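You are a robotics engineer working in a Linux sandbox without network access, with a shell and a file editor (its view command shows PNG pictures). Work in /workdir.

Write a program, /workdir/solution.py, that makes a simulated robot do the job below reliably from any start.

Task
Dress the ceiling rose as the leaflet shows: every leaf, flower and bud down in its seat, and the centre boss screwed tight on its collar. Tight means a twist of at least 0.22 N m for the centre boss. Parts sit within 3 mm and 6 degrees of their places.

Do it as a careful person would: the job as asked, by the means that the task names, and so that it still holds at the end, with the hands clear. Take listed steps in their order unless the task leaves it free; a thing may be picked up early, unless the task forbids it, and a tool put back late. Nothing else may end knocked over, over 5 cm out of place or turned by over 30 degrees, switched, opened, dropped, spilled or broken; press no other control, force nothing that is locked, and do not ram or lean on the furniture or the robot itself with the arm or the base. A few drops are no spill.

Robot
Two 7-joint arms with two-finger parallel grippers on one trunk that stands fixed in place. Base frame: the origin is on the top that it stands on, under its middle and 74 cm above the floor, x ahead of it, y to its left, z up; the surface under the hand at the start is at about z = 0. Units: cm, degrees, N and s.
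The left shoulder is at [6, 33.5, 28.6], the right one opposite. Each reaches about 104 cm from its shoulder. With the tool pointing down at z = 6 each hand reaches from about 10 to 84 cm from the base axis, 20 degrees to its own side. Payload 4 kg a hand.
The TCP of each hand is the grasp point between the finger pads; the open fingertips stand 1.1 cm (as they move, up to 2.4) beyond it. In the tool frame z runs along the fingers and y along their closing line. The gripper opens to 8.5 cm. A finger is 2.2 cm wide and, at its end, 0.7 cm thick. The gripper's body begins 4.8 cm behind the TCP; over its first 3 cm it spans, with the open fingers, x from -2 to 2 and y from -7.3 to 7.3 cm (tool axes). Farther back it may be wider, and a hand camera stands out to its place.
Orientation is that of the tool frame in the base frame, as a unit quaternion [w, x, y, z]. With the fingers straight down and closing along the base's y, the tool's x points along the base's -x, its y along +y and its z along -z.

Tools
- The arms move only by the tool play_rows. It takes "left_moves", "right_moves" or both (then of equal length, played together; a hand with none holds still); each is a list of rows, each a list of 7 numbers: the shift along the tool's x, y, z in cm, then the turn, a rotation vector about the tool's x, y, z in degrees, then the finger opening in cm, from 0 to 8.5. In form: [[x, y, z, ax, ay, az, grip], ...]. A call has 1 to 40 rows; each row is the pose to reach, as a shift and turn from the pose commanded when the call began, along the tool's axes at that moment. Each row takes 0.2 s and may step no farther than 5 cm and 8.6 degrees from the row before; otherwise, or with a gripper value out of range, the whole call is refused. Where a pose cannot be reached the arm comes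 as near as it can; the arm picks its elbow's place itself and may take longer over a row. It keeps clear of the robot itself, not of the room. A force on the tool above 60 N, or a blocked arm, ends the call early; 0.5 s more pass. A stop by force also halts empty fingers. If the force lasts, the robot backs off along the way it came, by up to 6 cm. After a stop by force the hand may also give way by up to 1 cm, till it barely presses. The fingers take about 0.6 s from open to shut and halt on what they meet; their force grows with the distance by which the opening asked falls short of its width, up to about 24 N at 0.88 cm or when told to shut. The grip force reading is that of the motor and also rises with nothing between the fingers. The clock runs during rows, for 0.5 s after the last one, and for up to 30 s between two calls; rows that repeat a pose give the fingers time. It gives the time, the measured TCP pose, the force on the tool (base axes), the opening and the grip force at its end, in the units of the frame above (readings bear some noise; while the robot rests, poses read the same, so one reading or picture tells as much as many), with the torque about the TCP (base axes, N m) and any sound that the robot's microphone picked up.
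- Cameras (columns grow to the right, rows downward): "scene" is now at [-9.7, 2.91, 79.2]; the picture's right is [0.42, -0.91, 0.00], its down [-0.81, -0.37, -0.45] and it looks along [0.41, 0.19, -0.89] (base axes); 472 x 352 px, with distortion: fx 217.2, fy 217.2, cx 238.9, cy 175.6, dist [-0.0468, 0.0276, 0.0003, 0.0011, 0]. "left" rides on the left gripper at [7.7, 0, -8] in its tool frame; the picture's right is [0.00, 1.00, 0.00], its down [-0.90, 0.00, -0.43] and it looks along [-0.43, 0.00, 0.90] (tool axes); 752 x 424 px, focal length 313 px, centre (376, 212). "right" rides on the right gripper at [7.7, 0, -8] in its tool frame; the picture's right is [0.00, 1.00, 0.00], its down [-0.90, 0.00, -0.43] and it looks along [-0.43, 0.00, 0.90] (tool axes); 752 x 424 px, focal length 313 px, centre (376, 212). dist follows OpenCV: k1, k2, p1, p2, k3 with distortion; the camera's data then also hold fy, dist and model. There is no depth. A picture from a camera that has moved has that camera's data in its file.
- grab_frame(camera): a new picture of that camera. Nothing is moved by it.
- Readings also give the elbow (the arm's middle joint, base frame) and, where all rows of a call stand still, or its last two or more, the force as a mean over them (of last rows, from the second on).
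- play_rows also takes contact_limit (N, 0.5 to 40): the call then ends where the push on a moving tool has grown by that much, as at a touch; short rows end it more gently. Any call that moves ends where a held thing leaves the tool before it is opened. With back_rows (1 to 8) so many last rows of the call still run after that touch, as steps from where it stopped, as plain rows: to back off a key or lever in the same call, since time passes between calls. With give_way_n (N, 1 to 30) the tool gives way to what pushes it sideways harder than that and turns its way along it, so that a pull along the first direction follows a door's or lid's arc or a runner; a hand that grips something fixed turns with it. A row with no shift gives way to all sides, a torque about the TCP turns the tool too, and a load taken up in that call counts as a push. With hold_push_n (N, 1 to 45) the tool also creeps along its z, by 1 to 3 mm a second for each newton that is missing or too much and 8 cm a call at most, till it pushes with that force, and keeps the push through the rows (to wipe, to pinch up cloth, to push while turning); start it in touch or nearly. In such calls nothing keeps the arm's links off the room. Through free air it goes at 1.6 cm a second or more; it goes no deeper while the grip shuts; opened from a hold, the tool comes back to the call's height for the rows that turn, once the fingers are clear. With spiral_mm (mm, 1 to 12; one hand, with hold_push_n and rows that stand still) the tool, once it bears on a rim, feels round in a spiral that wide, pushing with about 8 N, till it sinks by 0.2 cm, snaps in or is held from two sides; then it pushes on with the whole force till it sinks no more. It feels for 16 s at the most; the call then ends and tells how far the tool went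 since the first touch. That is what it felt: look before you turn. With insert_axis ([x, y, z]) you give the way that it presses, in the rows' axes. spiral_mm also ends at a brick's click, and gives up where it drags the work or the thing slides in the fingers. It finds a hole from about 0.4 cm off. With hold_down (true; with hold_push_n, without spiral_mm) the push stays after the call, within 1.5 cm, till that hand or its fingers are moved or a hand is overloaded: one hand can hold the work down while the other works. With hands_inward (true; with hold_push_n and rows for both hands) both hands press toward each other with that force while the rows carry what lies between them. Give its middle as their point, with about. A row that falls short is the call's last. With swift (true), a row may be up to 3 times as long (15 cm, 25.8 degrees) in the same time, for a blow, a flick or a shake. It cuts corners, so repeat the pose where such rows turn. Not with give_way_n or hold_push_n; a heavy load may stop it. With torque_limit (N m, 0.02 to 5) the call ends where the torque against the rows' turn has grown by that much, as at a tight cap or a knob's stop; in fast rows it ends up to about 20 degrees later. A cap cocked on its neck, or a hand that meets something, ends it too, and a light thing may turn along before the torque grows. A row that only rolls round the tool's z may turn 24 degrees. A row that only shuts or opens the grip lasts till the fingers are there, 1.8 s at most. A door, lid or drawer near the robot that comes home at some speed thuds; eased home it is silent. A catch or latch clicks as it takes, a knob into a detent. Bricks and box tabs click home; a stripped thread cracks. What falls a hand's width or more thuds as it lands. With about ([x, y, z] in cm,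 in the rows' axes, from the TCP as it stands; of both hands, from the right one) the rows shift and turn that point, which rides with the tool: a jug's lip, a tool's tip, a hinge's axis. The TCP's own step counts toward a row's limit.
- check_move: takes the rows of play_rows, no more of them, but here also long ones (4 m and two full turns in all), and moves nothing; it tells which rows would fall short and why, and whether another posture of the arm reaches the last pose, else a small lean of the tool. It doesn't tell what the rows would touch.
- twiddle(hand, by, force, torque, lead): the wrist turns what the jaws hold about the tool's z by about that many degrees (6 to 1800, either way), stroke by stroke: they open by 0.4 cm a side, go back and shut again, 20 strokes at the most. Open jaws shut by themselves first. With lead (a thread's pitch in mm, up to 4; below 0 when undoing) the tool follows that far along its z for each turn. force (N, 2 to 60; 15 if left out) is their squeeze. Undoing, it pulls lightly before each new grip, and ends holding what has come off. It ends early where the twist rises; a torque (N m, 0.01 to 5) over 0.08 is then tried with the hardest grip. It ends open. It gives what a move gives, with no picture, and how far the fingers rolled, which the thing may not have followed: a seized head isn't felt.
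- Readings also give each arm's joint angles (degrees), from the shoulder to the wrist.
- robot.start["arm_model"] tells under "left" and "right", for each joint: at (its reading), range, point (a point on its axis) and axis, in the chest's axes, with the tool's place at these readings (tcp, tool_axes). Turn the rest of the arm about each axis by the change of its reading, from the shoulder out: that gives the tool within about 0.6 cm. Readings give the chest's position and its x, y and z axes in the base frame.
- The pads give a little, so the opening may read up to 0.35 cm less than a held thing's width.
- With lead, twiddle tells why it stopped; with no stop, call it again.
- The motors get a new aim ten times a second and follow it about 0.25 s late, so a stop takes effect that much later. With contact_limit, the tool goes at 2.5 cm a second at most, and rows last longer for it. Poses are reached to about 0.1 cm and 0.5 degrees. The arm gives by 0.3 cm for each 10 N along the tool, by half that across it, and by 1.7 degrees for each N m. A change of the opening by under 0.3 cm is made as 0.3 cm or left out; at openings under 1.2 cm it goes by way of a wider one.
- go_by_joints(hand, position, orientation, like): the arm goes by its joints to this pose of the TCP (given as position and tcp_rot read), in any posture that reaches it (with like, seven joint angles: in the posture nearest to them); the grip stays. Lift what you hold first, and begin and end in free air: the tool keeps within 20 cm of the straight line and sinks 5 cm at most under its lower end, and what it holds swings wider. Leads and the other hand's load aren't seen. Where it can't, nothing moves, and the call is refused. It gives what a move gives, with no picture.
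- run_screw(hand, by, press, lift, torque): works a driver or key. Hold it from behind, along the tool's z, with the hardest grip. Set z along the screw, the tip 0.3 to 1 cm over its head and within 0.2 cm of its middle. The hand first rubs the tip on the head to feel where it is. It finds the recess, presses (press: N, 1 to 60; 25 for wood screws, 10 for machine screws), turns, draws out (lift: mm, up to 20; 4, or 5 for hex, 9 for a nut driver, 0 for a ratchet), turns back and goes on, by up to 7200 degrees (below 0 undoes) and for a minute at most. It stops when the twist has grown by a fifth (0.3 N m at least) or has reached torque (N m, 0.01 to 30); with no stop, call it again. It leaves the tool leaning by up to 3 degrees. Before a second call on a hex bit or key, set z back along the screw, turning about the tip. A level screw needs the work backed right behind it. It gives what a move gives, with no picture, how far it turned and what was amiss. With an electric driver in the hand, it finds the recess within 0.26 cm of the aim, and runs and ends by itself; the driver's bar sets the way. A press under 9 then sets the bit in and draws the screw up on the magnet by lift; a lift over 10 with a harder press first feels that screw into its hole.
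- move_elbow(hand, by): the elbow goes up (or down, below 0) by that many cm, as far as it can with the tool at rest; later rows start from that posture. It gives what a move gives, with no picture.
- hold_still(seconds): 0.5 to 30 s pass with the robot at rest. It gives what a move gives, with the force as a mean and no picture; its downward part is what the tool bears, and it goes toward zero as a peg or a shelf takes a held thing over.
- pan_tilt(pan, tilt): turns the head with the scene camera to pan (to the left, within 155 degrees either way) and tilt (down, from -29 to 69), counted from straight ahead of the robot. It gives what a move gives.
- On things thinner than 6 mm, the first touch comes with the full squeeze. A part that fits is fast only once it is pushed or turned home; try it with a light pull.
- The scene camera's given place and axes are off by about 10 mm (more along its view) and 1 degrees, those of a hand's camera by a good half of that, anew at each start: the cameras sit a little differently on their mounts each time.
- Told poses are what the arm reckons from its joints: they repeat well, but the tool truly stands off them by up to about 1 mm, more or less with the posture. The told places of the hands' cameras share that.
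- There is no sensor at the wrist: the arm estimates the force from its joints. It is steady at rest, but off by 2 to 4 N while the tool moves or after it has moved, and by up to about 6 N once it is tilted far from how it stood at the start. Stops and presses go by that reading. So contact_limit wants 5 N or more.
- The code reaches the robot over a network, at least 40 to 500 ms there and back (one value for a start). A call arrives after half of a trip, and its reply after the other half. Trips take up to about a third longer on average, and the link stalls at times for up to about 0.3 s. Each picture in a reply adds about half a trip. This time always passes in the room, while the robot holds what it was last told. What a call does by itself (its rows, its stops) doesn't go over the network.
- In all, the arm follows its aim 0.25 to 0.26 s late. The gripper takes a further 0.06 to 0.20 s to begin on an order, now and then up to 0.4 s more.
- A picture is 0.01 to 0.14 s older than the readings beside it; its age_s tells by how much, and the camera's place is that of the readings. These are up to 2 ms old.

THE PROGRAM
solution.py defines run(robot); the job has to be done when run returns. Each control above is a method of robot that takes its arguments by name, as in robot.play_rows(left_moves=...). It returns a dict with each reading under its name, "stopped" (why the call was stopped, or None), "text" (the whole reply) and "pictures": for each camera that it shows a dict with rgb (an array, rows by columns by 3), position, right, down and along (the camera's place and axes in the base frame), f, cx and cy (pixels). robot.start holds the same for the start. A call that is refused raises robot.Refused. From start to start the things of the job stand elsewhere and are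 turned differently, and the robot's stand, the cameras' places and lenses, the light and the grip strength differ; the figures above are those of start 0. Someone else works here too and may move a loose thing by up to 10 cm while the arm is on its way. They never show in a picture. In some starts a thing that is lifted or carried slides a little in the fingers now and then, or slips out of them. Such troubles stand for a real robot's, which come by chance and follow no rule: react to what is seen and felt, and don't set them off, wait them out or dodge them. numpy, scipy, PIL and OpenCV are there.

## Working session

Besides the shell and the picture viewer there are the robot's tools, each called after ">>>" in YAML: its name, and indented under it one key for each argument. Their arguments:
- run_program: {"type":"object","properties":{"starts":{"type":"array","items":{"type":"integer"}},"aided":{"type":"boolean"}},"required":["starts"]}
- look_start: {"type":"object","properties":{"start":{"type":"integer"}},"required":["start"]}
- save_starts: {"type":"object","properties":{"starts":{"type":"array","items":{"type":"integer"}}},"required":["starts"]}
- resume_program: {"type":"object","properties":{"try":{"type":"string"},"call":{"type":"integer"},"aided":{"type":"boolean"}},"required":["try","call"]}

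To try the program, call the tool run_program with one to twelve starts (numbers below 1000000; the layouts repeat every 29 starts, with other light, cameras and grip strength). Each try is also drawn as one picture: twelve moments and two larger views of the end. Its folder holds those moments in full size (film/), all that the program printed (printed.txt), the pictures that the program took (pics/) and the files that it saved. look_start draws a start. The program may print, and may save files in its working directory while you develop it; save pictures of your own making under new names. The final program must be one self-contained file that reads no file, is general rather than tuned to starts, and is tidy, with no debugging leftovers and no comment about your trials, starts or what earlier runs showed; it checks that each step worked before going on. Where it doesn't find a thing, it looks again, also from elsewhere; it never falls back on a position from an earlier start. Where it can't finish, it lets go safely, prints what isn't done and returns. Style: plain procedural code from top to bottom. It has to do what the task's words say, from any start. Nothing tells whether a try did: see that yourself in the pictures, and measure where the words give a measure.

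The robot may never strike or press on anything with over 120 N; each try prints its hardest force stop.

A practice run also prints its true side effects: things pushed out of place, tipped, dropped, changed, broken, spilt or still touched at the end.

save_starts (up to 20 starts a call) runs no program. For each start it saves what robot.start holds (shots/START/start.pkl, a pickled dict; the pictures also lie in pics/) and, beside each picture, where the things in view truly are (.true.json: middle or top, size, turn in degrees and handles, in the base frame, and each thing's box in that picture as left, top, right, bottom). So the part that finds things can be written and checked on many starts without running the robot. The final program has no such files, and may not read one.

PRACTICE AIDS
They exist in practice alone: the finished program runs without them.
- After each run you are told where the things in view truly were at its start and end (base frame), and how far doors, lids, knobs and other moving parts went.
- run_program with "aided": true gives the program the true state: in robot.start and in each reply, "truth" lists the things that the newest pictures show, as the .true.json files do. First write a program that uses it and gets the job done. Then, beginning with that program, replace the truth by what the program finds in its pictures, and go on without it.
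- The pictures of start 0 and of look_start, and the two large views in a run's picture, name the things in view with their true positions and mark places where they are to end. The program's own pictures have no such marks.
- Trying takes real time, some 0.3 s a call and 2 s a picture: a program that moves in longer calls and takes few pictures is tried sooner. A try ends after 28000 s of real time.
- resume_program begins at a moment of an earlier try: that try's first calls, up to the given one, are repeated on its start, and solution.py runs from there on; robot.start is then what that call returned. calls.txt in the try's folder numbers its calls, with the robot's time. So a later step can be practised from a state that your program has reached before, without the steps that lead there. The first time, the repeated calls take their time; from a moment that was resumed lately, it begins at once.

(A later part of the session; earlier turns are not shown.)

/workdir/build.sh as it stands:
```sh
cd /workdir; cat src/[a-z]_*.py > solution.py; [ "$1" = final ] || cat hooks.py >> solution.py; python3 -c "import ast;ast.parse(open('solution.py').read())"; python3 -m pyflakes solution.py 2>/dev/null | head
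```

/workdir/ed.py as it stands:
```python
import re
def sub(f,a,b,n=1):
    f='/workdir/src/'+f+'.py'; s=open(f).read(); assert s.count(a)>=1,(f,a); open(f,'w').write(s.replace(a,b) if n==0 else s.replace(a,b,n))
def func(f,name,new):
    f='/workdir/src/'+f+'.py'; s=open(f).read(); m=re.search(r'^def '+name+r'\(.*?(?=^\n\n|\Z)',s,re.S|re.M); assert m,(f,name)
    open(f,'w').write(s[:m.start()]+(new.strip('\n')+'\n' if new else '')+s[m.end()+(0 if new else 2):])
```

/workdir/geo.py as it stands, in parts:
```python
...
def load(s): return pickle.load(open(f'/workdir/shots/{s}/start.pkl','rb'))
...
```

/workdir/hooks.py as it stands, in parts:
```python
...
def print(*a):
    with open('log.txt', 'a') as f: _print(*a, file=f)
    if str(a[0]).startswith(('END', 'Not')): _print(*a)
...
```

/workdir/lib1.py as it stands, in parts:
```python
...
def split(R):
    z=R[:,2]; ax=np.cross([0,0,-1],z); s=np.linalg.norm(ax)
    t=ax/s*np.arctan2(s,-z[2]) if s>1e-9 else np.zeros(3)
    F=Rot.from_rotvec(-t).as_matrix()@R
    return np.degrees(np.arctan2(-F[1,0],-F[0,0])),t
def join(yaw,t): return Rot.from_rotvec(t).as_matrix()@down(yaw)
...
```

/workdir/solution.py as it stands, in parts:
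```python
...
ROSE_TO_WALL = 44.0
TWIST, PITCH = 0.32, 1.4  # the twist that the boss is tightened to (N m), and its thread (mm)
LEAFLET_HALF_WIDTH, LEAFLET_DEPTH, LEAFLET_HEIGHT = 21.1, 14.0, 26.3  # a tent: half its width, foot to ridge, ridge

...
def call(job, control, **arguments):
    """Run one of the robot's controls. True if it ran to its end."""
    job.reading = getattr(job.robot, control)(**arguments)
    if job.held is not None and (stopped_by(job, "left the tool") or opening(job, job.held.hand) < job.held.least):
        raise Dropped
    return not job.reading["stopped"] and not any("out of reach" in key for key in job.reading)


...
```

```bash
cd /workdir; md5sum solution.py; ls runs/033_start100; ls runs/033_start100/film; for s in $(seq 100 111); do echo "== $s printed: $(wc -c < runs/033_start$s/printed.txt) bytes; twiddles: $(grep -c twiddle runs/033_start$s/calls.txt); pics: $(ls runs/033_start$s/pics 2>/dev/null | wc -l)"; cat runs/033_start$s/printed.txt | head -5; done; grep -B2 -A2 twiddle runs/033_start100/calls.txt | cut -c1-220; cut -d' ' -f4- runs/033_start1*/calls.txt | cut -c1-120 | sort | uniq -c | sort -rn | head -20
```

```text
2e9ea53ab057f64e5890b336c66e0526  solution.py
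calls.txt
film
film.png
pics
printed.txt
solution.py
00_0s.png
01_47s.png
02_84s.png
03_142s.png
04_224s.png
05_313s.png
06_541s.png
07_746s.png
08_921s.png
09_1136s.png
10_1332s.png
11_1596s.png
== 100 printed: 0 bytes; twiddles: 3; pics: 240
== 101 printed: 0 bytes; twiddles: 3; pics: 246
== 102 printed: 0 bytes; twiddles: 3; pics: 258
== 103 printed: 0 bytes; twiddles: 3; pics: 248
== 104 printed: 0 bytes; twiddles: 3; pics: 248
== 105 printed: 0 bytes; twiddles: 3; pics: 242
== 106 printed: 0 bytes; twiddles: 3; pics: 252
== 107 printed: 0 bytes; twiddles: 3; pics: 254
== 108 printed: 0 bytes; twiddles: 3; pics: 252
== 109 printed: 0 bytes; twiddles: 3; pics: 254
== 110 printed: 0 bytes; twiddles: 3; pics: 238
== 111 printed: 0 bytes; twiddles: 5; pics: 278
273 479.1 s play_rows
274 480.7 s play_rows
275 541.1 s twiddle
276 607.3 s twiddle
277 619.2 s twiddle
278 620.8 s play_rows
279 622.5 s play_rows
   5546 go_by_joints
   4571 play_rows
   1469 grab_frame
     38 twiddle
     24 pan_tilt
```

View /workdir/runs/033_start102/film.png

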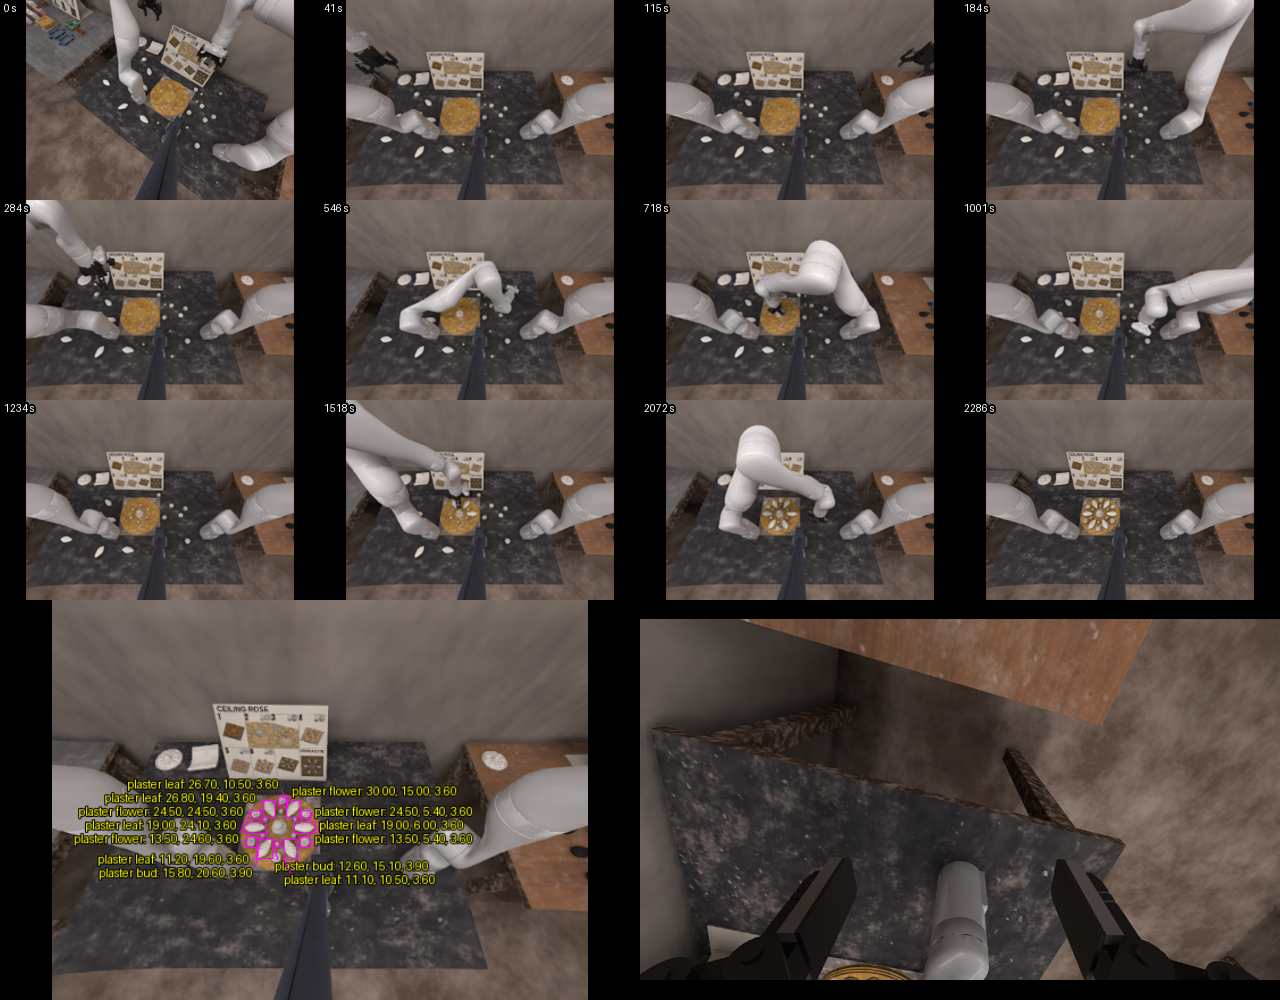

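```bash
cd /workdir; ls runs/033_start100/pics | tail -6; cat runs/033_start100/pics/$(ls runs/033_start100/pics | grep json | tail -1) | cut -c1-600; echo; grep -n -A1 -B1 twiddle runs/033_start111/calls.txt | tr '\n' '|'; echo
cat > t16.py <<'EOF'
import glob,json,cv2,numpy as np,sys
C={100:(34,20),101:(34,0),102:(19,15),103:(34,-10),104:(34,0),105:(34,0),106:(34,-20),107:(29,-15),108:(34,20),109:(34,0),110:(34,0),111:(34,10)}
ims=[]
for s,c in C.items():
    best=None
    for f in sorted(glob.glob(f'runs/033_start{s}/pics/*.json'))[-2:]:
        if 'true' in f: continue
        d=json.load(open(f)); im=cv2.imread(f[:-5]+'.png')
        R=np.c_[d['right'],d['down'],d['along']]; g=np.linspace(17,-17,330)
        P=np.stack(np.broadcast_arrays(c[0]+g[:,None],c[1]+g[None,:],3.6),-1); L=(P-d['position'])@R
        u=(d['cx']+d['f']*L[...,0]/L[...,2]).astype('f4'); v=(d['cy']+d['f']*L[...,1]/L[...,2]).astype('f4')
        o=cv2.remap(im,u,v,cv2.INTER_CUBIC); sc=((u>0)&(u<751)&(v>0)&(v<270)).mean()
        if best is None or sc>best[0]: best=sc,o
    o=best[1]; cv2.putText(o,str(s),(4,18),0,.6,(0,255,0),2); ims.append(o)
cv2.imwrite('v/final12.png',np.vstack([np.hstack(ims[i:i+4]) for i in (0,4,8)]))
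EOF
python3 t16.py
```

```text
929_left.json
929_left.png
933_left.json
933_left.png
937_left.json
937_left.png
{"position": [20.05, 16.7, 42.88], "right": [-1.0, -0.0087, 0.0], "down": [-0.0083, 0.9527, 0.3038], "along": [-0.0028, 0.3038, -0.9527], "f": 313.4, "cx": 376.0, "cy": 212.0, "age_s": 0.048}

287-287 466.3 s play_rows|288:288 526.6 s twiddle|289:289 601.9 s twiddle|290:290 622.8 s twiddle|291:291 635.0 s twiddle|292:292 646.7 s twiddle|293-293 648.1 s play_rows|
```

View /workdir/v/final12.png

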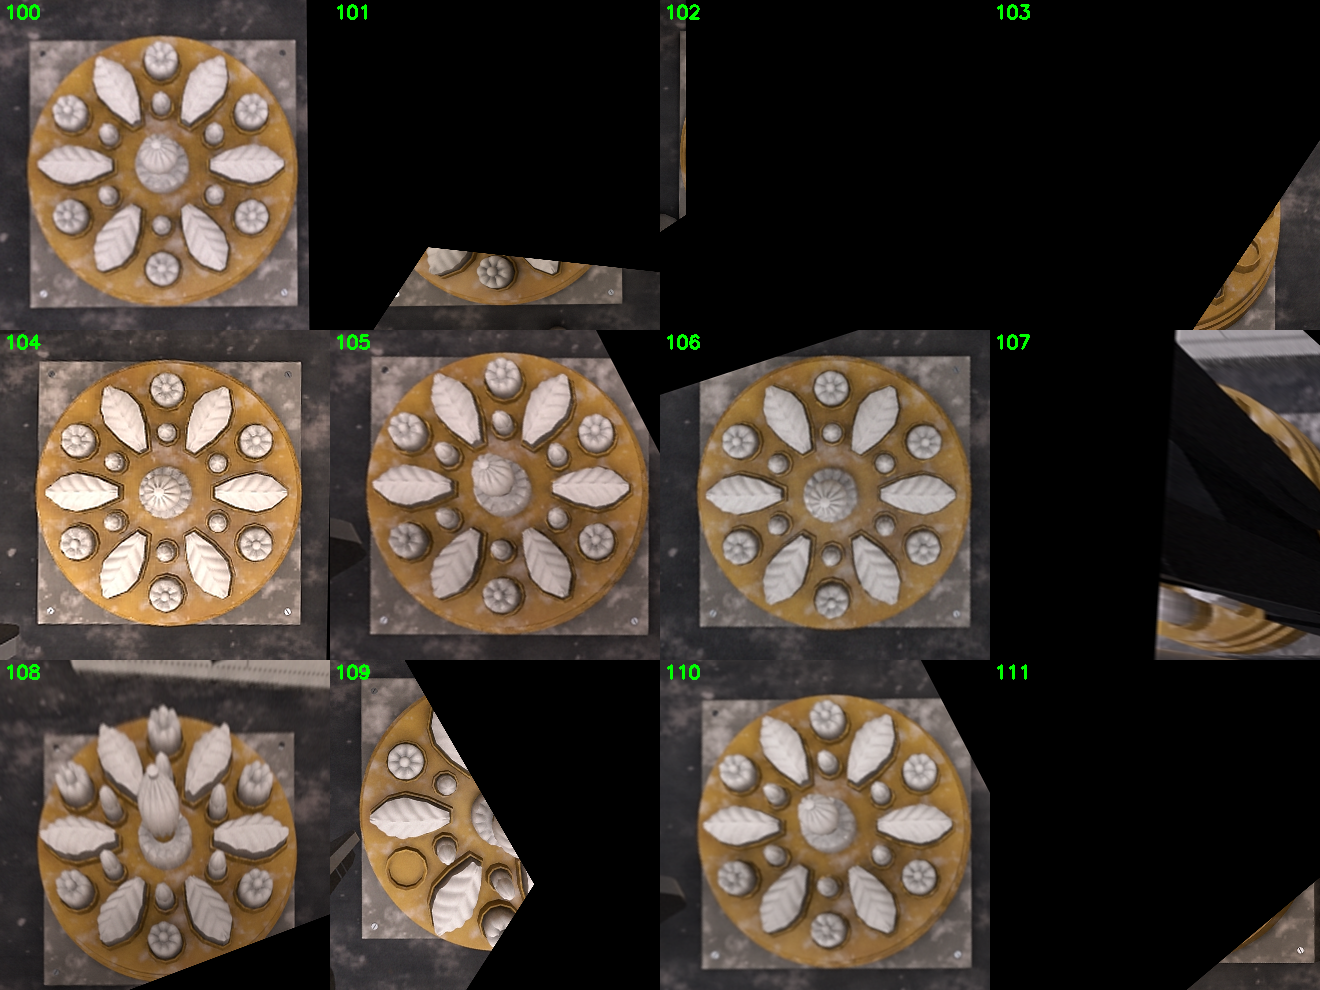

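```bash
cd /workdir; sed -i "s#sorted(glob.glob(f'runs/033_start{s}/pics/\*.json'))#sorted(glob.glob(f'runs/033_start{s}/pics/*.json'),key=lambda f:int(f.split('/')[-1].split('_')[0]))#" t16.py; python3 t16.py
python3 - <<'EOF'
import glob,json,numpy as np
for s in range(100,112):
    F=sorted(glob.glob(f'/workdir/runs/033_start{s}/pics/*.json'),key=lambda f:int(f.split('/')[-1].split('_')[0]))
    out=''
    for f in F:
        if 'scene' in f: continue
        z=json.load(open(f))['position'][2]
        out+=('H' if z>38 else '.')
    T=[l.split() for l in open(f'/workdir/runs/033_start{s}/calls.txt')]
    tw=[round(float(T[i][1])-float(T[i-1][1])) for i in range(len(T)) if T[i][3]=='twiddle']
    print(s,out,tw)
EOF
grep -h "twiddle" runs/02[345]*/log.txt | cut -c1-200 | sed 's/NOTE [0-9]* //' | sed 's/[0-9.]*}//' | sort | uniq -c | sort -rn | head; python3 lg.py 023 024 025 | grep -E "^(=====.*)? *boss \[" | awk -F"boss" '{print $2}' | awk 'NF>4' | head
```

```text
100 HHH........H........HHHHHHHHHHHHH...................................................................................HH [60, 66, 12]
101 H.H........H........HHHHHHHHHHHHHH.....................................................................................HH [61, 67, 12]
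102 H.H......H........HHHHHHHHHHHHHHHH...........................................................................................HH [64, 54, 12]
103 HHH........H........HHHHHHHHHHHH.HH.....................................................................................HH [60, 66, 12]
104 HHH........H........HHHHHHHHHHHHH...........................HH..........................................................HH [60, 68, 12]
105 H.H........H........HHHHHHHHHHHHHH...................................................................................HH [60, 66, 12]
106 HHH........H........HHHHHHHHHHHHH..HH.....................................................................................HH [66, 51, 12]
107 ..H........H........HHHHHHHHHHHHHH.................HH..HH..................................................................HH [60, 66, 12]
108 .HH........H........HHHHHHHHHHHHH...................................HH..................................................HH.. [60, 66, 12]
109 H.H........H........HHHHHHHHHHHH........HH.................................................................................HH [60, 66, 12]
110 ..H........H........HHHHHHHHHHHH...................................................................................HH [60, 66, 12]
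111 ..H........H........HHHHHHHHHHHH.............................................HH..............HH........HH..............................HH [60, 75, 21, 12, 12]
     22    twiddle the twist at the wrist rose to the torque asked for {'fingers rolled': 1.0, 'strokes': 
     17    twiddle the twist at the wrist rose to the torque asked for {'fingers rolled': 630.0, 'strokes': 
     16    twiddle None {'fingers rolled': 750.0, 'strokes': 
      4    twiddle the twist at the wrist rose to the torque asked for {'fingers rolled': 0.0, 'strokes': 
      4    twiddle None {'fingers rolled': 760.0, 'strokes': 
      4    twiddle None {'fingers rolled': 740.0, 'strokes': 
      3    twiddle the twist at the wrist rose to the torque asked for {'fingers rolled': 637.0, 'strokes': 
      3    twiddle the twist at the wrist rose to the torque asked for {'fingers rolled': 604.0, 'strokes': 
      3    twiddle the twist at the wrist rose to the torque asked for {'fingers rolled': 2.0, 'strokes': 
      2    twiddle the twist at the wrist rose to the torque asked for {'fingers rolled': 611.0, 'strokes': 
 left [42.1 53.9] pitch0 w3.55 -> 0 s3.5 | INJECT 
```

View /workdir/v/final12.png

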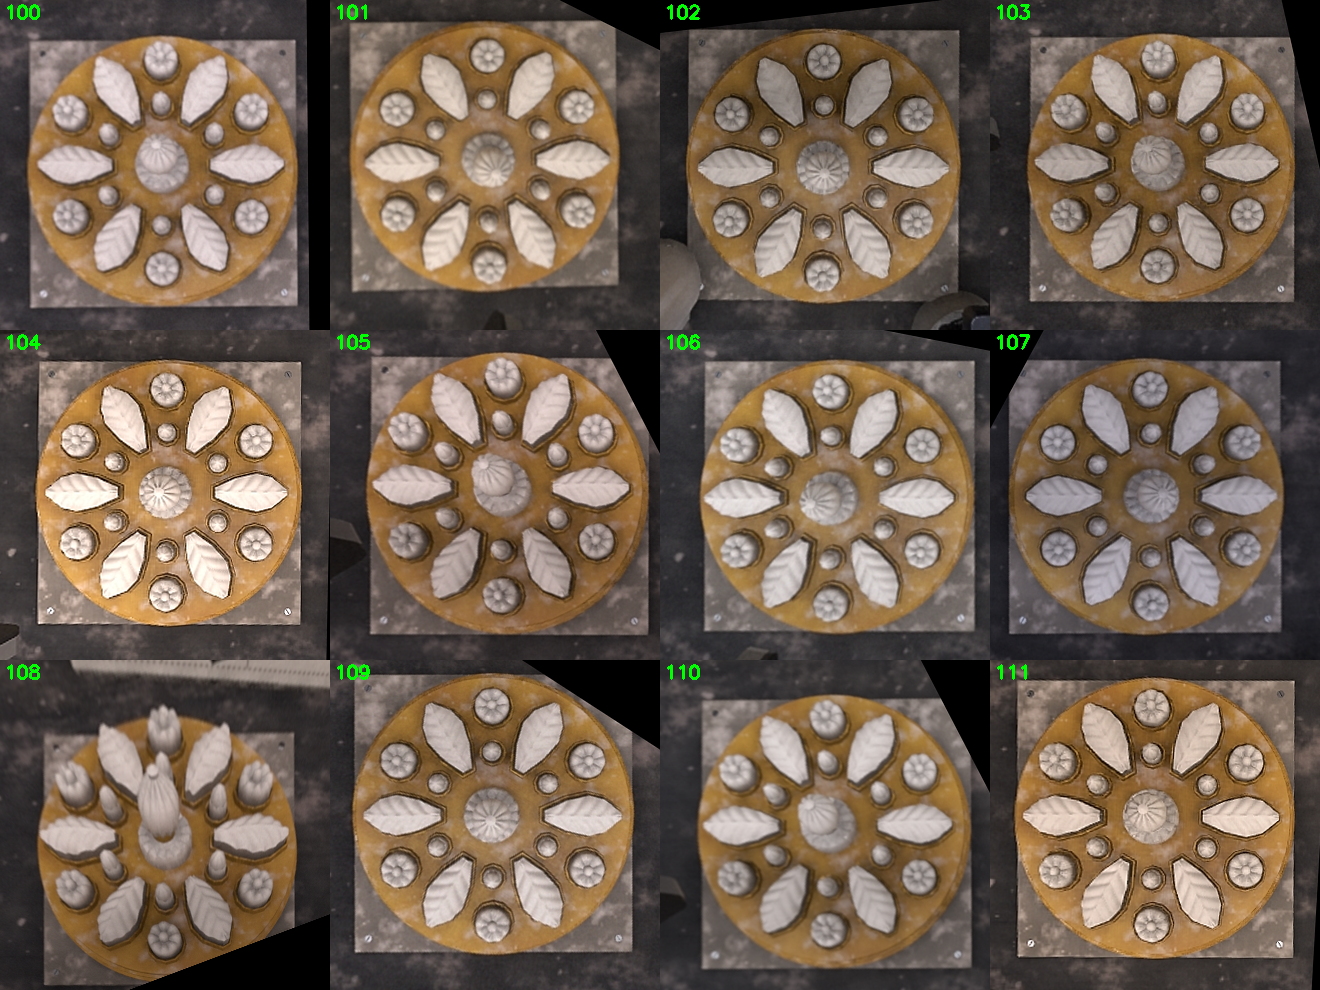

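```bash
cd /workdir; cp solution.py final_keep.py; cat > measure.py <<'EOF'
import numpy as np
def run(robot):
    T = robot.grab_frame(camera="scene")["truth"]
    P = [t for t in T if any(k in t['name'] for k in ('plaster leaf', 'plaster bud', 'plaster flower', 'collar', 'boss'))]
    c = np.round(np.mean([t['centre'][:2] for t in P if 'leaf' in t['name'] or 'flower' in t['name']], 0))
    out = []
    for k, r, a0 in (('collar', 0, 0), ('boss', 0, 0), ('bud', 6.4, 0), ('leaf', 9, 30), ('flower', 11, 0)):
        a = np.radians(a0 + 60 * np.arange(6)); S = c + r * np.c_[np.cos(a), np.sin(a)]
        Q = [t for t in P if k in t['name']]
        D = np.array([np.linalg.norm(S - t['centre'][:2], axis=1) for t in Q])
        out.append(f"{k} n{len(set(D.argmin(1)))} off{D.min(1).max():.2f} z{min(t['centre'][2] for t in Q)}-{max(t['centre'][2] for t in Q)} tilt{max(t['tilt'] for t in Q)}")
    print(' | '.join(out))
EOF
cat > boss111.py <<'EOF'
def run(robot):
    hand = min(("left", "right"), key=lambda h: robot.start[h + "_position"][2])
    stops = 0
    for _ in range(6):
        r = robot.twiddle(hand=hand, by=200 if stops else 1500, force=15, torque=0.32, lead=0.5 if stops else 1.4)
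        stops = stops + 1 if "torque" in (r["stopped"] or "") else 0
        print(r["t"], r["fingers rolled"], r["stopped"], r[hand + "_position"], r[hand + "_ft_torque"])
        if stops == 2:
            break
EOF
python3 - <<'EOF'
import glob,json
for s in range(100,112):
    T=[l.split() for l in open(f'/workdir/runs/033_start{s}/calls.txt')]
    G=[i for i,t in enumerate(T) if t[3]=='grab_frame']
    F=sorted(glob.glob(f'/workdir/runs/033_start{s}/pics/*.json'),key=lambda f:int(f.split('/')[-1].split('_')[0]))
    F=[f for f in F if not f.split('/')[-1].startswith('000')]
    assert len(F)==len(G),(len(F),len(G))
    H=[json.load(open(f))['position'][2]>38 for f in F]
    for k in range(31,len(G)-4):
        if H[k] and not H[k-1] and T[G[k]][1]>'' and not all(H[k-6:k-1]):
            print(s,'call',G[k],F[k-1].split('/')[-1],F[k].split('/')[-1],''.join({'go_by_joints':'j','play_rows':'p','grab_frame':'G','twiddle':'T'}[t[3]] for t in T[G[k-3]:G[k]+1]))
EOF
cp boss111.py solution.py
```

```text
104 call 410 455_left.json 461_left.json GjjjjjjjjjpjjjjjjjjjjjGppppGpjjjjG
106 call 204 236_right.json 242_right.json GpjjjjjjGppppGpjjjG
107 call 370 415_right.json 421_right.json GpppjjjjppGppppjGppjjjG
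107 call 387 433_right.json 439_right.json GpjjjjGpGpjjjG
108 call 466 513_left.json 518_left.json GpjjjjGppGpjjjG
109 call 245 278_right.json 288_right.json GpppjjpppppjjjGpGpppppjjjG
111 call 579 625_left.json 635_left.json GjjjjjjjjjjjpjjjGpGpppppjjjG
111 call 699 745_right.json 758_right.json GjjjjjjjjpjjjjjjjjjjjGppppGpppjjjjppjjG
111 call 789 839_left.json 850_left.json GpppjjjjjjjjjppppjjjjjjjjjpjjjGppppGpppppjjjjjG
```

>>> resume_program:
  try: "033_start111"
  call: 287
  aided: true

```text
start 111: the program ran to its end; ended at 731 s after 6 calls; force stops 0; side effects: none; picture: runs/034_start111/film.png
truly, at the start (base frame, cm): plaster leaf middle [4.4, 22.1, 1.0], turned -68.0 degrees; plaster flower middle [6.9, -9.9, 1.0], turned -61.0 degrees; plaster bud middle [41.7, -22.9, 1.3], turned 155.0 degrees; plaster leaf middle [24.1, 34.1, 1.0], turned -66.0 degrees; plaster flower middle [15.1, -21.7, 1.0], turned -5.0 degrees; plaster bud middle [32.4, -19.9, 1.3], turned -41.0 degrees; plaster leaf middle [50.4, 50.4, 1.0], turned -57.0 degrees; plaster flower middle [13.5, -15.9, 1.0], turned 59.0 degrees; plaster bud middle [19.3, -30.5, 1.3], turned -53.0 degrees; plaster leaf middle [33.7, 31.3, 1.0], turned -53.0 degrees; plaster flower middle [21.7, -21.5, 1.0], turned 139.0 degrees; plaster bud middle [44.1, -16.8, 1.3], turned -140.0 degrees; plaster leaf middle [33.3, 42.3, 1.0], turned -141.0 degrees; plaster flower middle [30.4, -13.4, 1.0], turned 10.0 degrees; plaster leaf middle [32.4, 52.7, 1.0], turned -113.0 degrees; plaster flower middle [50.3, -16.3, 1.0], turned -62.0 degrees
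truly, at the end (base frame, cm): plaster leaf middle [4.4, 22.1, 1.0], turned -68.0 degrees; plaster flower middle [6.9, -9.9, 1.0], turned -61.0 degrees; plaster bud middle [41.7, -22.9, 1.3], turned 155.0 degrees; plaster leaf middle [24.1, 34.1, 1.0], turned -66.0 degrees; plaster flower middle [15.1, -21.7, 1.0], turned -5.0 degrees; plaster leaf middle [50.4, 50.4, 1.0], turned -57.0 degrees; plaster flower middle [13.5, -15.9, 1.0], turned 59.0 degrees; plaster bud middle [19.3, -30.5, 1.3], turned -53.0 degrees; plaster leaf middle [33.7, 31.3, 1.0], turned -53.0 degrees; plaster flower middle [21.7, -21.5, 1.0], turned 139.0 degrees; plaster bud middle [44.1, -16.8, 1.3], turned -140.0 degrees; plaster leaf middle [33.3, 42.3, 1.0], turned -141.0 degrees; plaster flower middle [30.4, -13.4, 1.0], turned 10.0 degrees; plaster leaf middle [32.4, 52.7, 1.0], turned -113.0 degrees; plaster flower middle [50.3, -16.3, 1.0], turned -62.0 degrees; fluted collar middle [34.0, 10.1, 3.3], turned -27.0 degrees
526.7 750.0 None [33.99, 10.01, 7.77] [0.16, 0.12, 0.0]
605.2 686.0 None [34.02, 10.05, 7.51] [0.16, 0.27, -0.02]
617.1 1.0 the twist at the wrist rose to the torque asked for [34.01, 10.02, 7.51] [0.14, 0.29, -0.11]
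657.0 200.0 None [34.07, 10.02, 7.53] [0.13, 0.27, -0.05]
702.0 328.0 the twist at the wrist rose to the torque asked for [34.0, 10.02, 7.56] [-0.07, 0.46, -0.02]
731.1 154.0 the twist at the wrist rose to the torque asked for [33.99, 9.99, 7.6] [0.13, 0.25, -0.03]
```

```bash
cd /workdir; cp final_keep.py solution.py; md5sum solution.py
```

```text
2e9ea53ab057f64e5890b336c66e0526  solution.py
```

```bash
cd /workdir; cat > boss111.py <<'EOF'
def run(robot):
    hand = min(("left", "right"), key=lambda h: robot.start[h + "_position"][2])
    print('grip', robot.start[hand + "_grasp_force"], robot.start[hand + "_width"])
    for n, (by, tq, lead) in enumerate([(1500, .32, 1.4)] * 2 + [(200, .32, .5)] * 3 + [(200, .28, .5)] * 3 + [(200, .25, .5)] * 2):
        r = robot.twiddle(hand=hand, by=by, force=15, torque=tq, lead=lead)
        B = [t for t in robot.grab_frame(camera=hand)["truth"] if 'boss' in t['name']]
        extra = {k: v for k, v in r.items() if not k.startswith(('left', 'right', 'chest', 'head', 'text', 'truth', 'pictures', 'stopped'))}
        print(tq, (r["stopped"] or '-')[:22], extra, r[hand + "_position"][2], [{k: v for k, v in t.items() if 'turn' in k or k == 'centre' or 'foot' in k} for t in B])
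        if n == 1: print(r['text'][:1500])
EOF
cp boss111.py solution.py
```

```text
(no output)
```

>>> resume_program:
  try: "033_start111"
  call: 287
  aided: true

```text
start 111: the program ran to its end; ended at 739 s after 20 calls; force stops 0; side effects: none; picture: runs/035_start111/film.png
truly, at the start (base frame, cm): plaster leaf middle [4.4, 22.1, 1.0], turned -68.0 degrees; plaster flower middle [6.9, -9.9, 1.0], turned -61.0 degrees; plaster bud middle [41.7, -22.9, 1.3], turned 155.0 degrees; plaster leaf middle [24.1, 34.1, 1.0], turned -66.0 degrees; plaster flower middle [15.1, -21.7, 1.0], turned -5.0 degrees; plaster bud middle [32.4, -19.9, 1.3], turned -41.0 degrees; plaster leaf middle [50.4, 50.4, 1.0], turned -57.0 degrees; plaster flower middle [13.5, -15.9, 1.0], turned 59.0 degrees; plaster bud middle [19.3, -30.5, 1.3], turned -53.0 degrees; plaster leaf middle [33.7, 31.3, 1.0], turned -53.0 degrees; plaster flower middle [21.7, -21.5, 1.0], turned 139.0 degrees; plaster bud middle [44.1, -16.8, 1.3], turned -140.0 degrees; plaster leaf middle [33.3, 42.3, 1.0], turned -141.0 degrees; plaster flower middle [30.4, -13.4, 1.0], turned 10.0 degrees; plaster leaf middle [32.4, 52.7, 1.0], turned -113.0 degrees; plaster flower middle [50.3, -16.3, 1.0], turned -62.0 degrees
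truly, at the end (base frame, cm): plaster leaf middle [4.4, 22.1, 1.0], turned -68.0 degrees; plaster flower middle [6.9, -9.9, 1.0], turned -61.0 degrees; plaster bud middle [41.7, -22.9, 1.3], turned 155.0 degrees; plaster leaf middle [24.1, 34.1, 1.0], turned -66.0 degrees; plaster flower middle [15.1, -21.7, 1.0], turned -5.0 degrees; plaster leaf middle [50.4, 50.4, 1.0], turned -57.0 degrees; plaster flower middle [13.5, -15.9, 1.0], turned 59.0 degrees; plaster bud middle [19.3, -30.5, 1.3], turned -53.0 degrees; plaster leaf middle [33.7, 31.3, 1.0], turned -53.0 degrees; plaster flower middle [21.7, -21.5, 1.0], turned 139.0 degrees; plaster bud middle [44.1, -16.8, 1.3], turned -140.0 degrees; plaster leaf middle [33.3, 42.3, 1.0], turned -141.0 degrees; plaster flower middle [30.4, -13.4, 1.0], turned 10.0 degrees; plaster leaf middle [32.4, 52.7, 1.0], turned -113.0 degrees; plaster flower middle [50.3, -16.3, 1.0], turned -62.0 degrees; fluted collar middle [34.0, 10.1, 3.3], turned -27.0 degrees
grip 20.1 3.6
0.32 - {'t': 526.7, 'fingers rolled': 750.0, 'strokes': 5} 7.77 []
0.32 the twist at the wrist {'t': 593.3, 'fingers rolled': 630.0, 'strokes': 6} 7.59 []
t: 593.3
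left_position: [34.02, 10.01, 7.59]
left_tcp_rot: [0.006, -0.366, 0.931, 0.001]
left_ft_force: [1.4, -1.3, -1.3]
left_mean force: [1.39, -1.38, -1.27]
left_ft_torque: [0.18, 0.18, 0.0]
left_width: 5.28
left_grasp_force: 0.0
left_joint angles: [14.1, 34.0, -35.6, 119.8, 34.5, 36.5, 63.4]
left_elbow: [28.71, 28.02, 63.69]
right_position: [14.31, -63.89, 37.0]
right_tcp_rot: [0.0, 0.793, -0.609, 0.0]
right_ft_force: [-0.4, -0.2, 0.6]
right_mean force: [-0.27, -0.17, 0.57]
right_ft_torque: [0.11, -0.07, -0.18]
right_width: 8.5
right_grasp_force: 0.0
right_joint angles: [-54.2, 0.3, 21.3, 94.6, -0.1, 85.1, 0.5]
right_elbow: [5.79, -33.71, 70.72]
chest position: [0.0, 0.01, 28.58]
chest axes: [[1.0, 0.0, 0.0], [0.0, 1.0, 0.0], [0.0, 0.0, 1.0]]
head pan, tilt: [0.1, 61.9]
fingers rolled: 630.0
strokes: 6
stopped: the twist at the wrist rose to the torque asked for
0.32 the twist at the wrist {'t': 605.2, 'fingers rolled': 1.0, 'strokes': 2} 7.57 []
0.32 - {'t': 635.6, 'fingers rolled': 200.0, 'strokes': 4} 7.6 []
0.32 the twist at the wrist {'t': 648.3, 'fingers rolled': 1.0, 'strokes': 2} 7.59 []
0.28 the twist at the wrist {'t': 674.2, 'fingers rolled': 90.0, 'strokes': 4} 7.56 []
0.28 - {'t': 702.2, 'fingers rolled': 200.0, 'strokes': 4} 7.58 []
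0.28 the twist at the wrist {'t': 714.4, 'fingers rolled': 1.0, 'strokes': 2} 7.57 []
0.25 the twist at the wrist {'t': 726.6, 'fingers rolled': 1.0, 'strokes': 2} 7.56 []
0.25 the twist at the wrist {'t': 738.6, 'fingers rolled': 1.0, 'strokes': 2} 7.54 []
```

```bash
cd /workdir; cp final_keep.py solution.py; md5sum solution.py; for f in runs/02[345]*/log.txt; do awk '/^MOVE.*boss/{m=1} m&&/twiddle/{n++} END{printf "%d ", n}' $f; done; echo; grep -h "^[0-9]* play_" runs/023_start10/trace.txt | head -0
```

```text
2e9ea53ab057f64e5890b336c66e0526  solution.py
3 3 3 3 3 3 3 3 3 3 3 3 3 3 3 3 3 3 3 3 3 3 3 3 3 0 3 3 3 3 3 3 
```

```bash
cd /workdir; python3 - <<'EOF'
import glob,pickle,numpy as np
G=[]
for R in sorted(glob.glob('runs/02[3458]*')):
    for f in sorted(glob.glob(R+'/p0[34][0-9].pkl')):
        d=pickle.load(open(f,'rb'))
        if d.get('held') is not None and d['plan'].part.kind=='boss': G.append(d['last'][d['hand']+'_grasp_force']); break
print(sorted(G))
EOF
cat > boss111.py <<'EOF'
def run(robot):
    hand = min(("left", "right"), key=lambda h: robot.start[h + "_position"][2])
    def look():
        robot.play_rows(**{hand + "_moves": [[0, 0, -2 * k, 0, 0, 0, 5.3] for k in (1, 2, 3, 4, 5, 5, 5)]})
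        B = [t for t in robot.grab_frame(camera=hand)["truth"] if 'boss' in t['name']]
        robot.play_rows(**{hand + "_moves": [[0, 0, 2 * k, 0, 0, 0, 5.3] for k in (1, 2, 3, 4, 5, 5, 5)]})
        return [{k: v for k, v in t.items() if 'turn' in k or 'yaw' in k or 'foot' in k} for t in B]
    for _ in range(2):
        r = robot.twiddle(hand=hand, by=1500, force=15, torque=.32, lead=1.4)
        print(r['fingers rolled'], bool(r['stopped']), look())
    for force, tq in ((15, .25), (15, .32), (40, .32), (40, .28), (15, .28), (15, .45)):
        out = []
        for _ in range(5 if tq < .4 else 2):
            r = robot.twiddle(hand=hand, by=200, force=force, torque=tq, lead=.5)
            out.append((r['fingers rolled'], r['strokes'], 'stop' if r['stopped'] else '-', *[v for k, v in r.items() if 'sound' in k or 'heard' in k]))
        print(force, tq, out, look())
EOF
cp boss111.py solution.py
```

```text
[21.5, 21.7, 21.7, 22.3, 22.7, 23.1, 23.2, 23.5, 23.6, 28.1, 28.1, 28.7, 28.8, 29.0, 29.3, 29.6, 29.9, 30.1, 30.3, 30.3, 30.6, 33.3, 35.4, 36.2, 36.6, 37.0, 37.0, 38.7, 39.1, 41.4, 41.9, 42.0, 42.5, 42.9, 43.4, 43.9, 45.4]
```

>>> resume_program:
  try: "033_start111"
  call: 287
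  aided: true

```text
start 111: the program ran to its end; ended at 1134 s after 53 calls; force stops 0; side effects: none; picture: runs/036_start111/film.png
truly, at the start (base frame, cm): plaster leaf middle [4.4, 22.1, 1.0], turned -68.0 degrees; plaster flower middle [6.9, -9.9, 1.0], turned -61.0 degrees; plaster bud middle [41.7, -22.9, 1.3], turned 155.0 degrees; plaster leaf middle [24.1, 34.1, 1.0], turned -66.0 degrees; plaster flower middle [15.1, -21.7, 1.0], turned -5.0 degrees; plaster bud middle [32.4, -19.9, 1.3], turned -41.0 degrees; plaster leaf middle [50.4, 50.4, 1.0], turned -57.0 degrees; plaster flower middle [13.5, -15.9, 1.0], turned 59.0 degrees; plaster bud middle [19.3, -30.5, 1.3], turned -53.0 degrees; plaster leaf middle [33.7, 31.3, 1.0], turned -53.0 degrees; plaster flower middle [21.7, -21.5, 1.0], turned 139.0 degrees; plaster bud middle [44.1, -16.8, 1.3], turned -140.0 degrees; plaster leaf middle [33.3, 42.3, 1.0], turned -141.0 degrees; plaster flower middle [30.4, -13.4, 1.0], turned 10.0 degrees; plaster leaf middle [32.4, 52.7, 1.0], turned -113.0 degrees; plaster flower middle [50.3, -16.3, 1.0], turned -62.0 degrees
truly, at the end (base frame, cm): plaster leaf middle [4.4, 22.1, 1.0], turned -68.0 degrees; plaster flower middle [6.9, -9.9, 1.0], turned -61.0 degrees; plaster bud middle [41.7, -22.9, 1.3], turned 155.0 degrees; plaster leaf middle [24.1, 34.1, 1.0], turned -66.0 degrees; plaster flower middle [15.1, -21.7, 1.0], turned -5.0 degrees; plaster leaf middle [50.4, 50.4, 1.0], turned -57.0 degrees; plaster flower middle [13.5, -15.9, 1.0], turned 59.0 degrees; plaster bud middle [19.3, -30.5, 1.3], turned -53.0 degrees; plaster leaf middle [33.7, 31.3, 1.0], turned -53.0 degrees; plaster flower middle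 [21.7, -21.5, 1.0], turned 139.0 degrees; plaster bud middle [44.1, -16.8, 1.3], turned -140.0 degrees; plaster leaf middle [33.3, 42.3, 1.0], turned -141.0 degrees; plaster flower middle [30.4, -13.4, 1.0], turned 10.0 degrees; plaster leaf middle [32.4, 52.7, 1.0], turned -113.0 degrees; plaster flower middle [50.3, -16.3, 1.0], turned -62.0 degrees; fluted collar middle [34.0, 10.1, 3.3], turned -27.0 degrees
750.0 False []
630.0 True []
15 0.25 [(1.0, 2, 'stop'), (0.0, 2, 'stop'), (1.0, 2, 'stop'), (29.0, 2, 'stop'), (1.0, 2, 'stop')] []
15 0.32 [(1.0, 2, 'stop'), (22.0, 2, 'stop'), (57.0, 4, 'stop'), (200.0, 4, '-'), (1.0, 2, 'stop')] []
40 0.32 [(200.0, 3, '-'), (8.0, 2, 'stop'), (200.0, 8, '-'), (2.0, 2, 'stop'), (1.0, 2, 'stop')] []
40 0.28 [(1.0, 2, 'stop'), (2.0, 2, 'stop'), (121.0, 5, 'stop'), (2.0, 2, 'stop'), (22.0, 2, 'stop')] []
15 0.28 [(0.0, 2, 'stop'), (1.0, 2, 'stop'), (1.0, 2, 'stop'), (1.0, 2, 'stop'), (200.0, 4, '-')] []
15 0.45 [(200.0, 4, '-'), (200.0, 4, '-')] []
```

```bash
cd /workdir; cp final_keep.py solution.py; md5sum solution.py
```

```text
2e9ea53ab057f64e5890b336c66e0526  solution.py
```

```bash
cd /workdir; cat > t.py <<'EOF'
from ed import *
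sub('a_head','''TWIST, PITCH = 0.32, 1.4  # the twist that the boss is tightened to (N m), and its thread (mm)
''','''PITCH, THREAD = 1.4, 1400  # the boss's thread: its pitch (mm) and about how far it turns
TWISTS = 3 * [0.32] + 2 * [0.28] + 6 * [0.25]  # N m asked for in turn: less, but still tight, if the pads slip
''')
sub('g_work','''    for _ in range(6):
        call(job, "twiddle", hand=hand, by=200 if stops else 1500, force=15, torque=TWIST, lead=0.5 if stops else PITCH)
''','''    for twist in TWISTS:
        down = stops or turned > THREAD
        call(job, "twiddle", hand=hand, by=200 if down else 1500, force=15, torque=twist, lead=0.5 if down else PITCH)
''')
EOF
python3 t.py; sh build.sh final; diff final_keep.py solution.py
cat > t17.py <<'EOF'
import glob,cv2,numpy as np,sys
def sheet(run,spec,cols=4,out='v/ev.png'):
    ims=[]
    for s,nums in spec:
        F=sorted(glob.glob(f'runs/{run}_start{s}/pics/*.png'),key=lambda f:int(f.split('/')[-1].split('_')[0])); N=[int(f.split('/')[-1].split('_')[0]) for f in F]
        for n,k in nums:
            f=F[N.index(n)+k]; o=cv2.resize(cv2.imread(f)[::-1,::-1],(376,212),interpolation=cv2.INTER_AREA); cv2.putText(o,f'{s} {f.split("/")[-1][:-4]}',(4,16),0,.5,(0,255,0),1); ims.append(o)
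    while len(ims)%cols: ims.append(ims[0]*0)
    cv2.imwrite(out,np.vstack([np.hstack(ims[i:i+cols]) for i in range(0,len(ims),cols)]))
if __name__=='__main__':
    sheet('033',[(107,[(415,k) for k in range(-1,11)]),(109,[(278,k) for k in range(0,4)]),(111,[(n,k) for n in (625,745,839) for k in range(0,4)])])
EOF
python3 t17.py
```

```text
33c33,34
< TWIST, PITCH = 0.32, 1.4  # the twist that the boss is tightened to (N m), and its thread (mm)
---
> PITCH, THREAD = 1.4, 1400  # the boss's thread: its pitch (mm) and about how far it turns
> TWISTS = 3 * [0.32] + 2 * [0.28] + 6 * [0.25]  # N m asked for in turn: less, but still tight, if the pads slip
1581,1582c1582,1584
<     for _ in range(6):
<         call(job, "twiddle", hand=hand, by=200 if stops else 1500, force=15, torque=TWIST, lead=0.5 if stops else PITCH)
---
>     for twist in TWISTS:
>         down = stops or turned > THREAD
>         call(job, "twiddle", hand=hand, by=200 if down else 1500, force=15, torque=twist, lead=0.5 if down else PITCH)
```

View /workdir/v/ev.png

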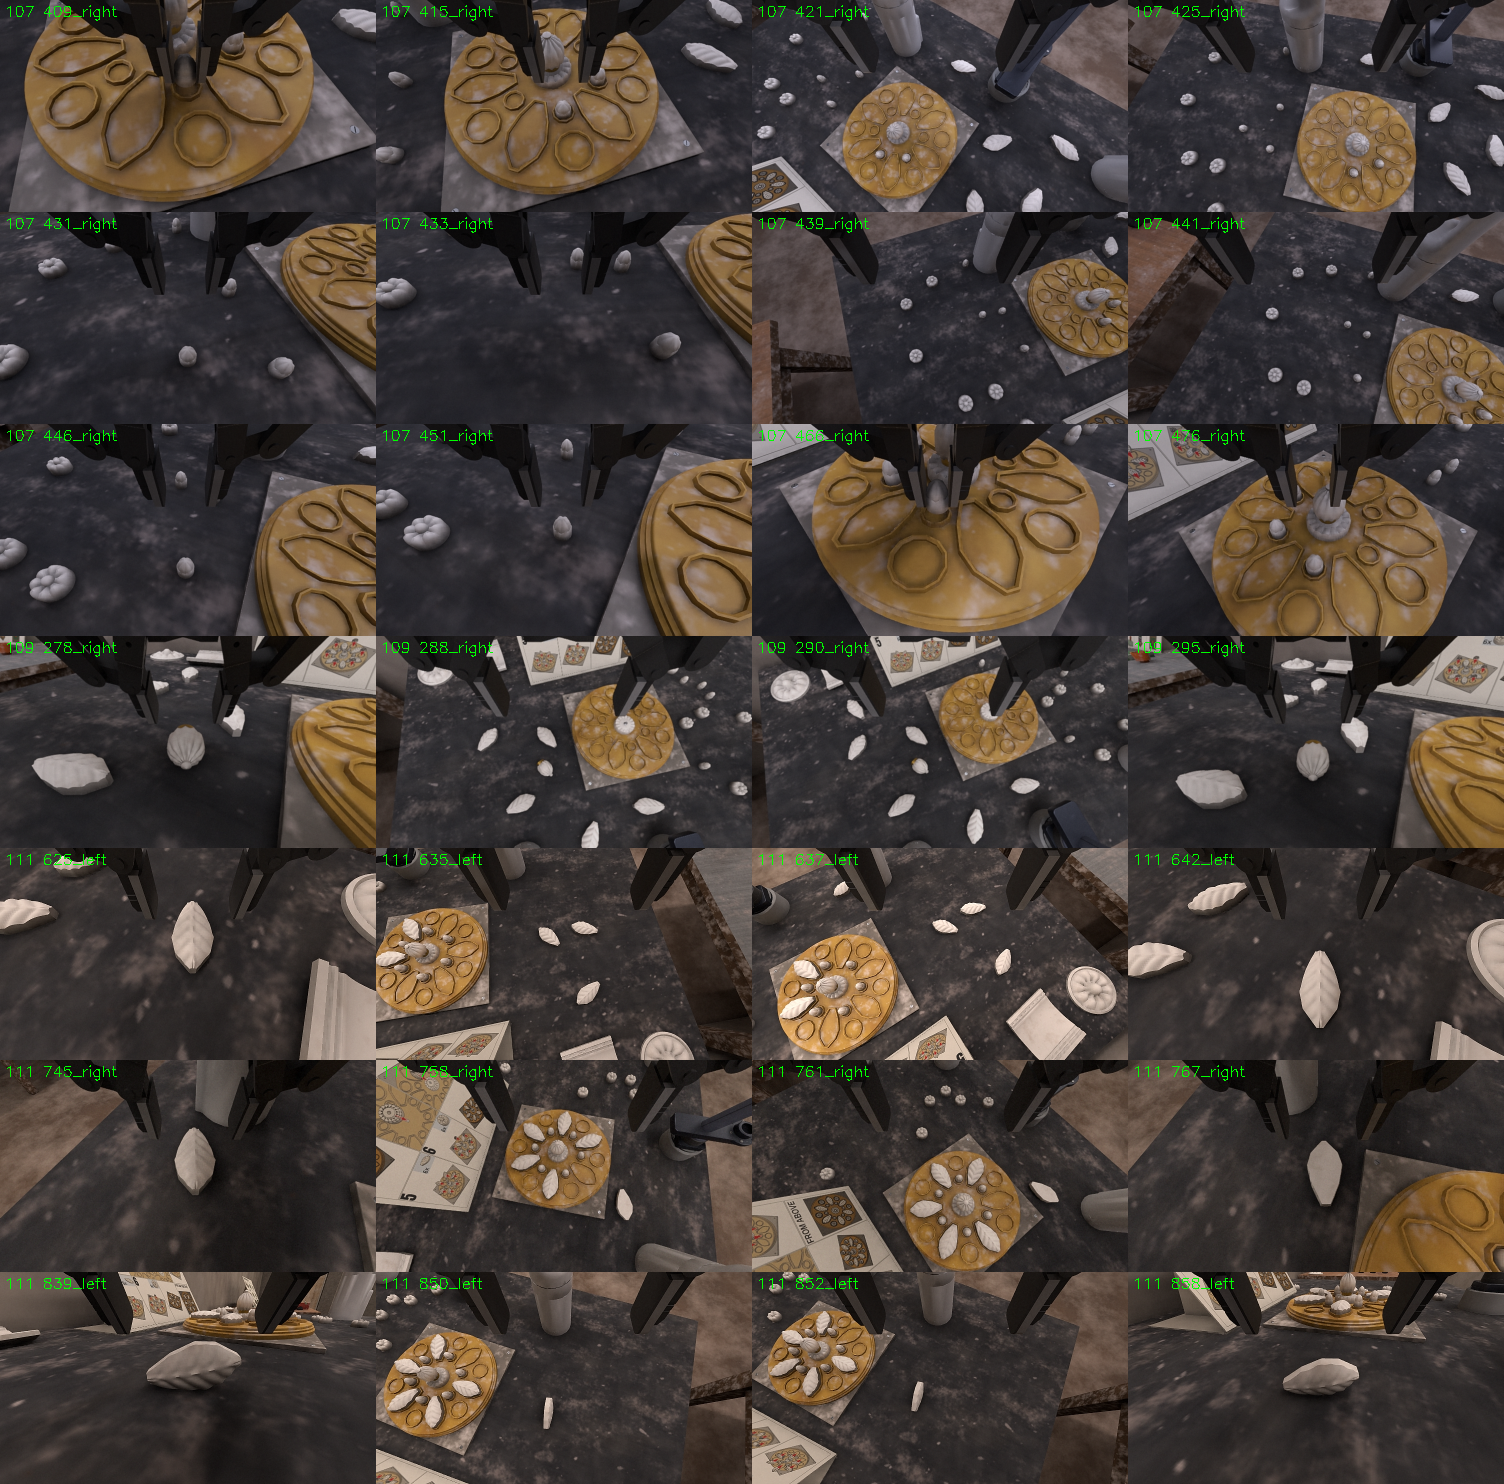

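```bash
cd /workdir; cp solution.py final_keep.py; md5sum solution.py; python3 -m pyflakes solution.py
```

```text
6edf6ccf8e58b32a7991d18a2a0a78f6  solution.py
python3.13: No module named pyflakes
```

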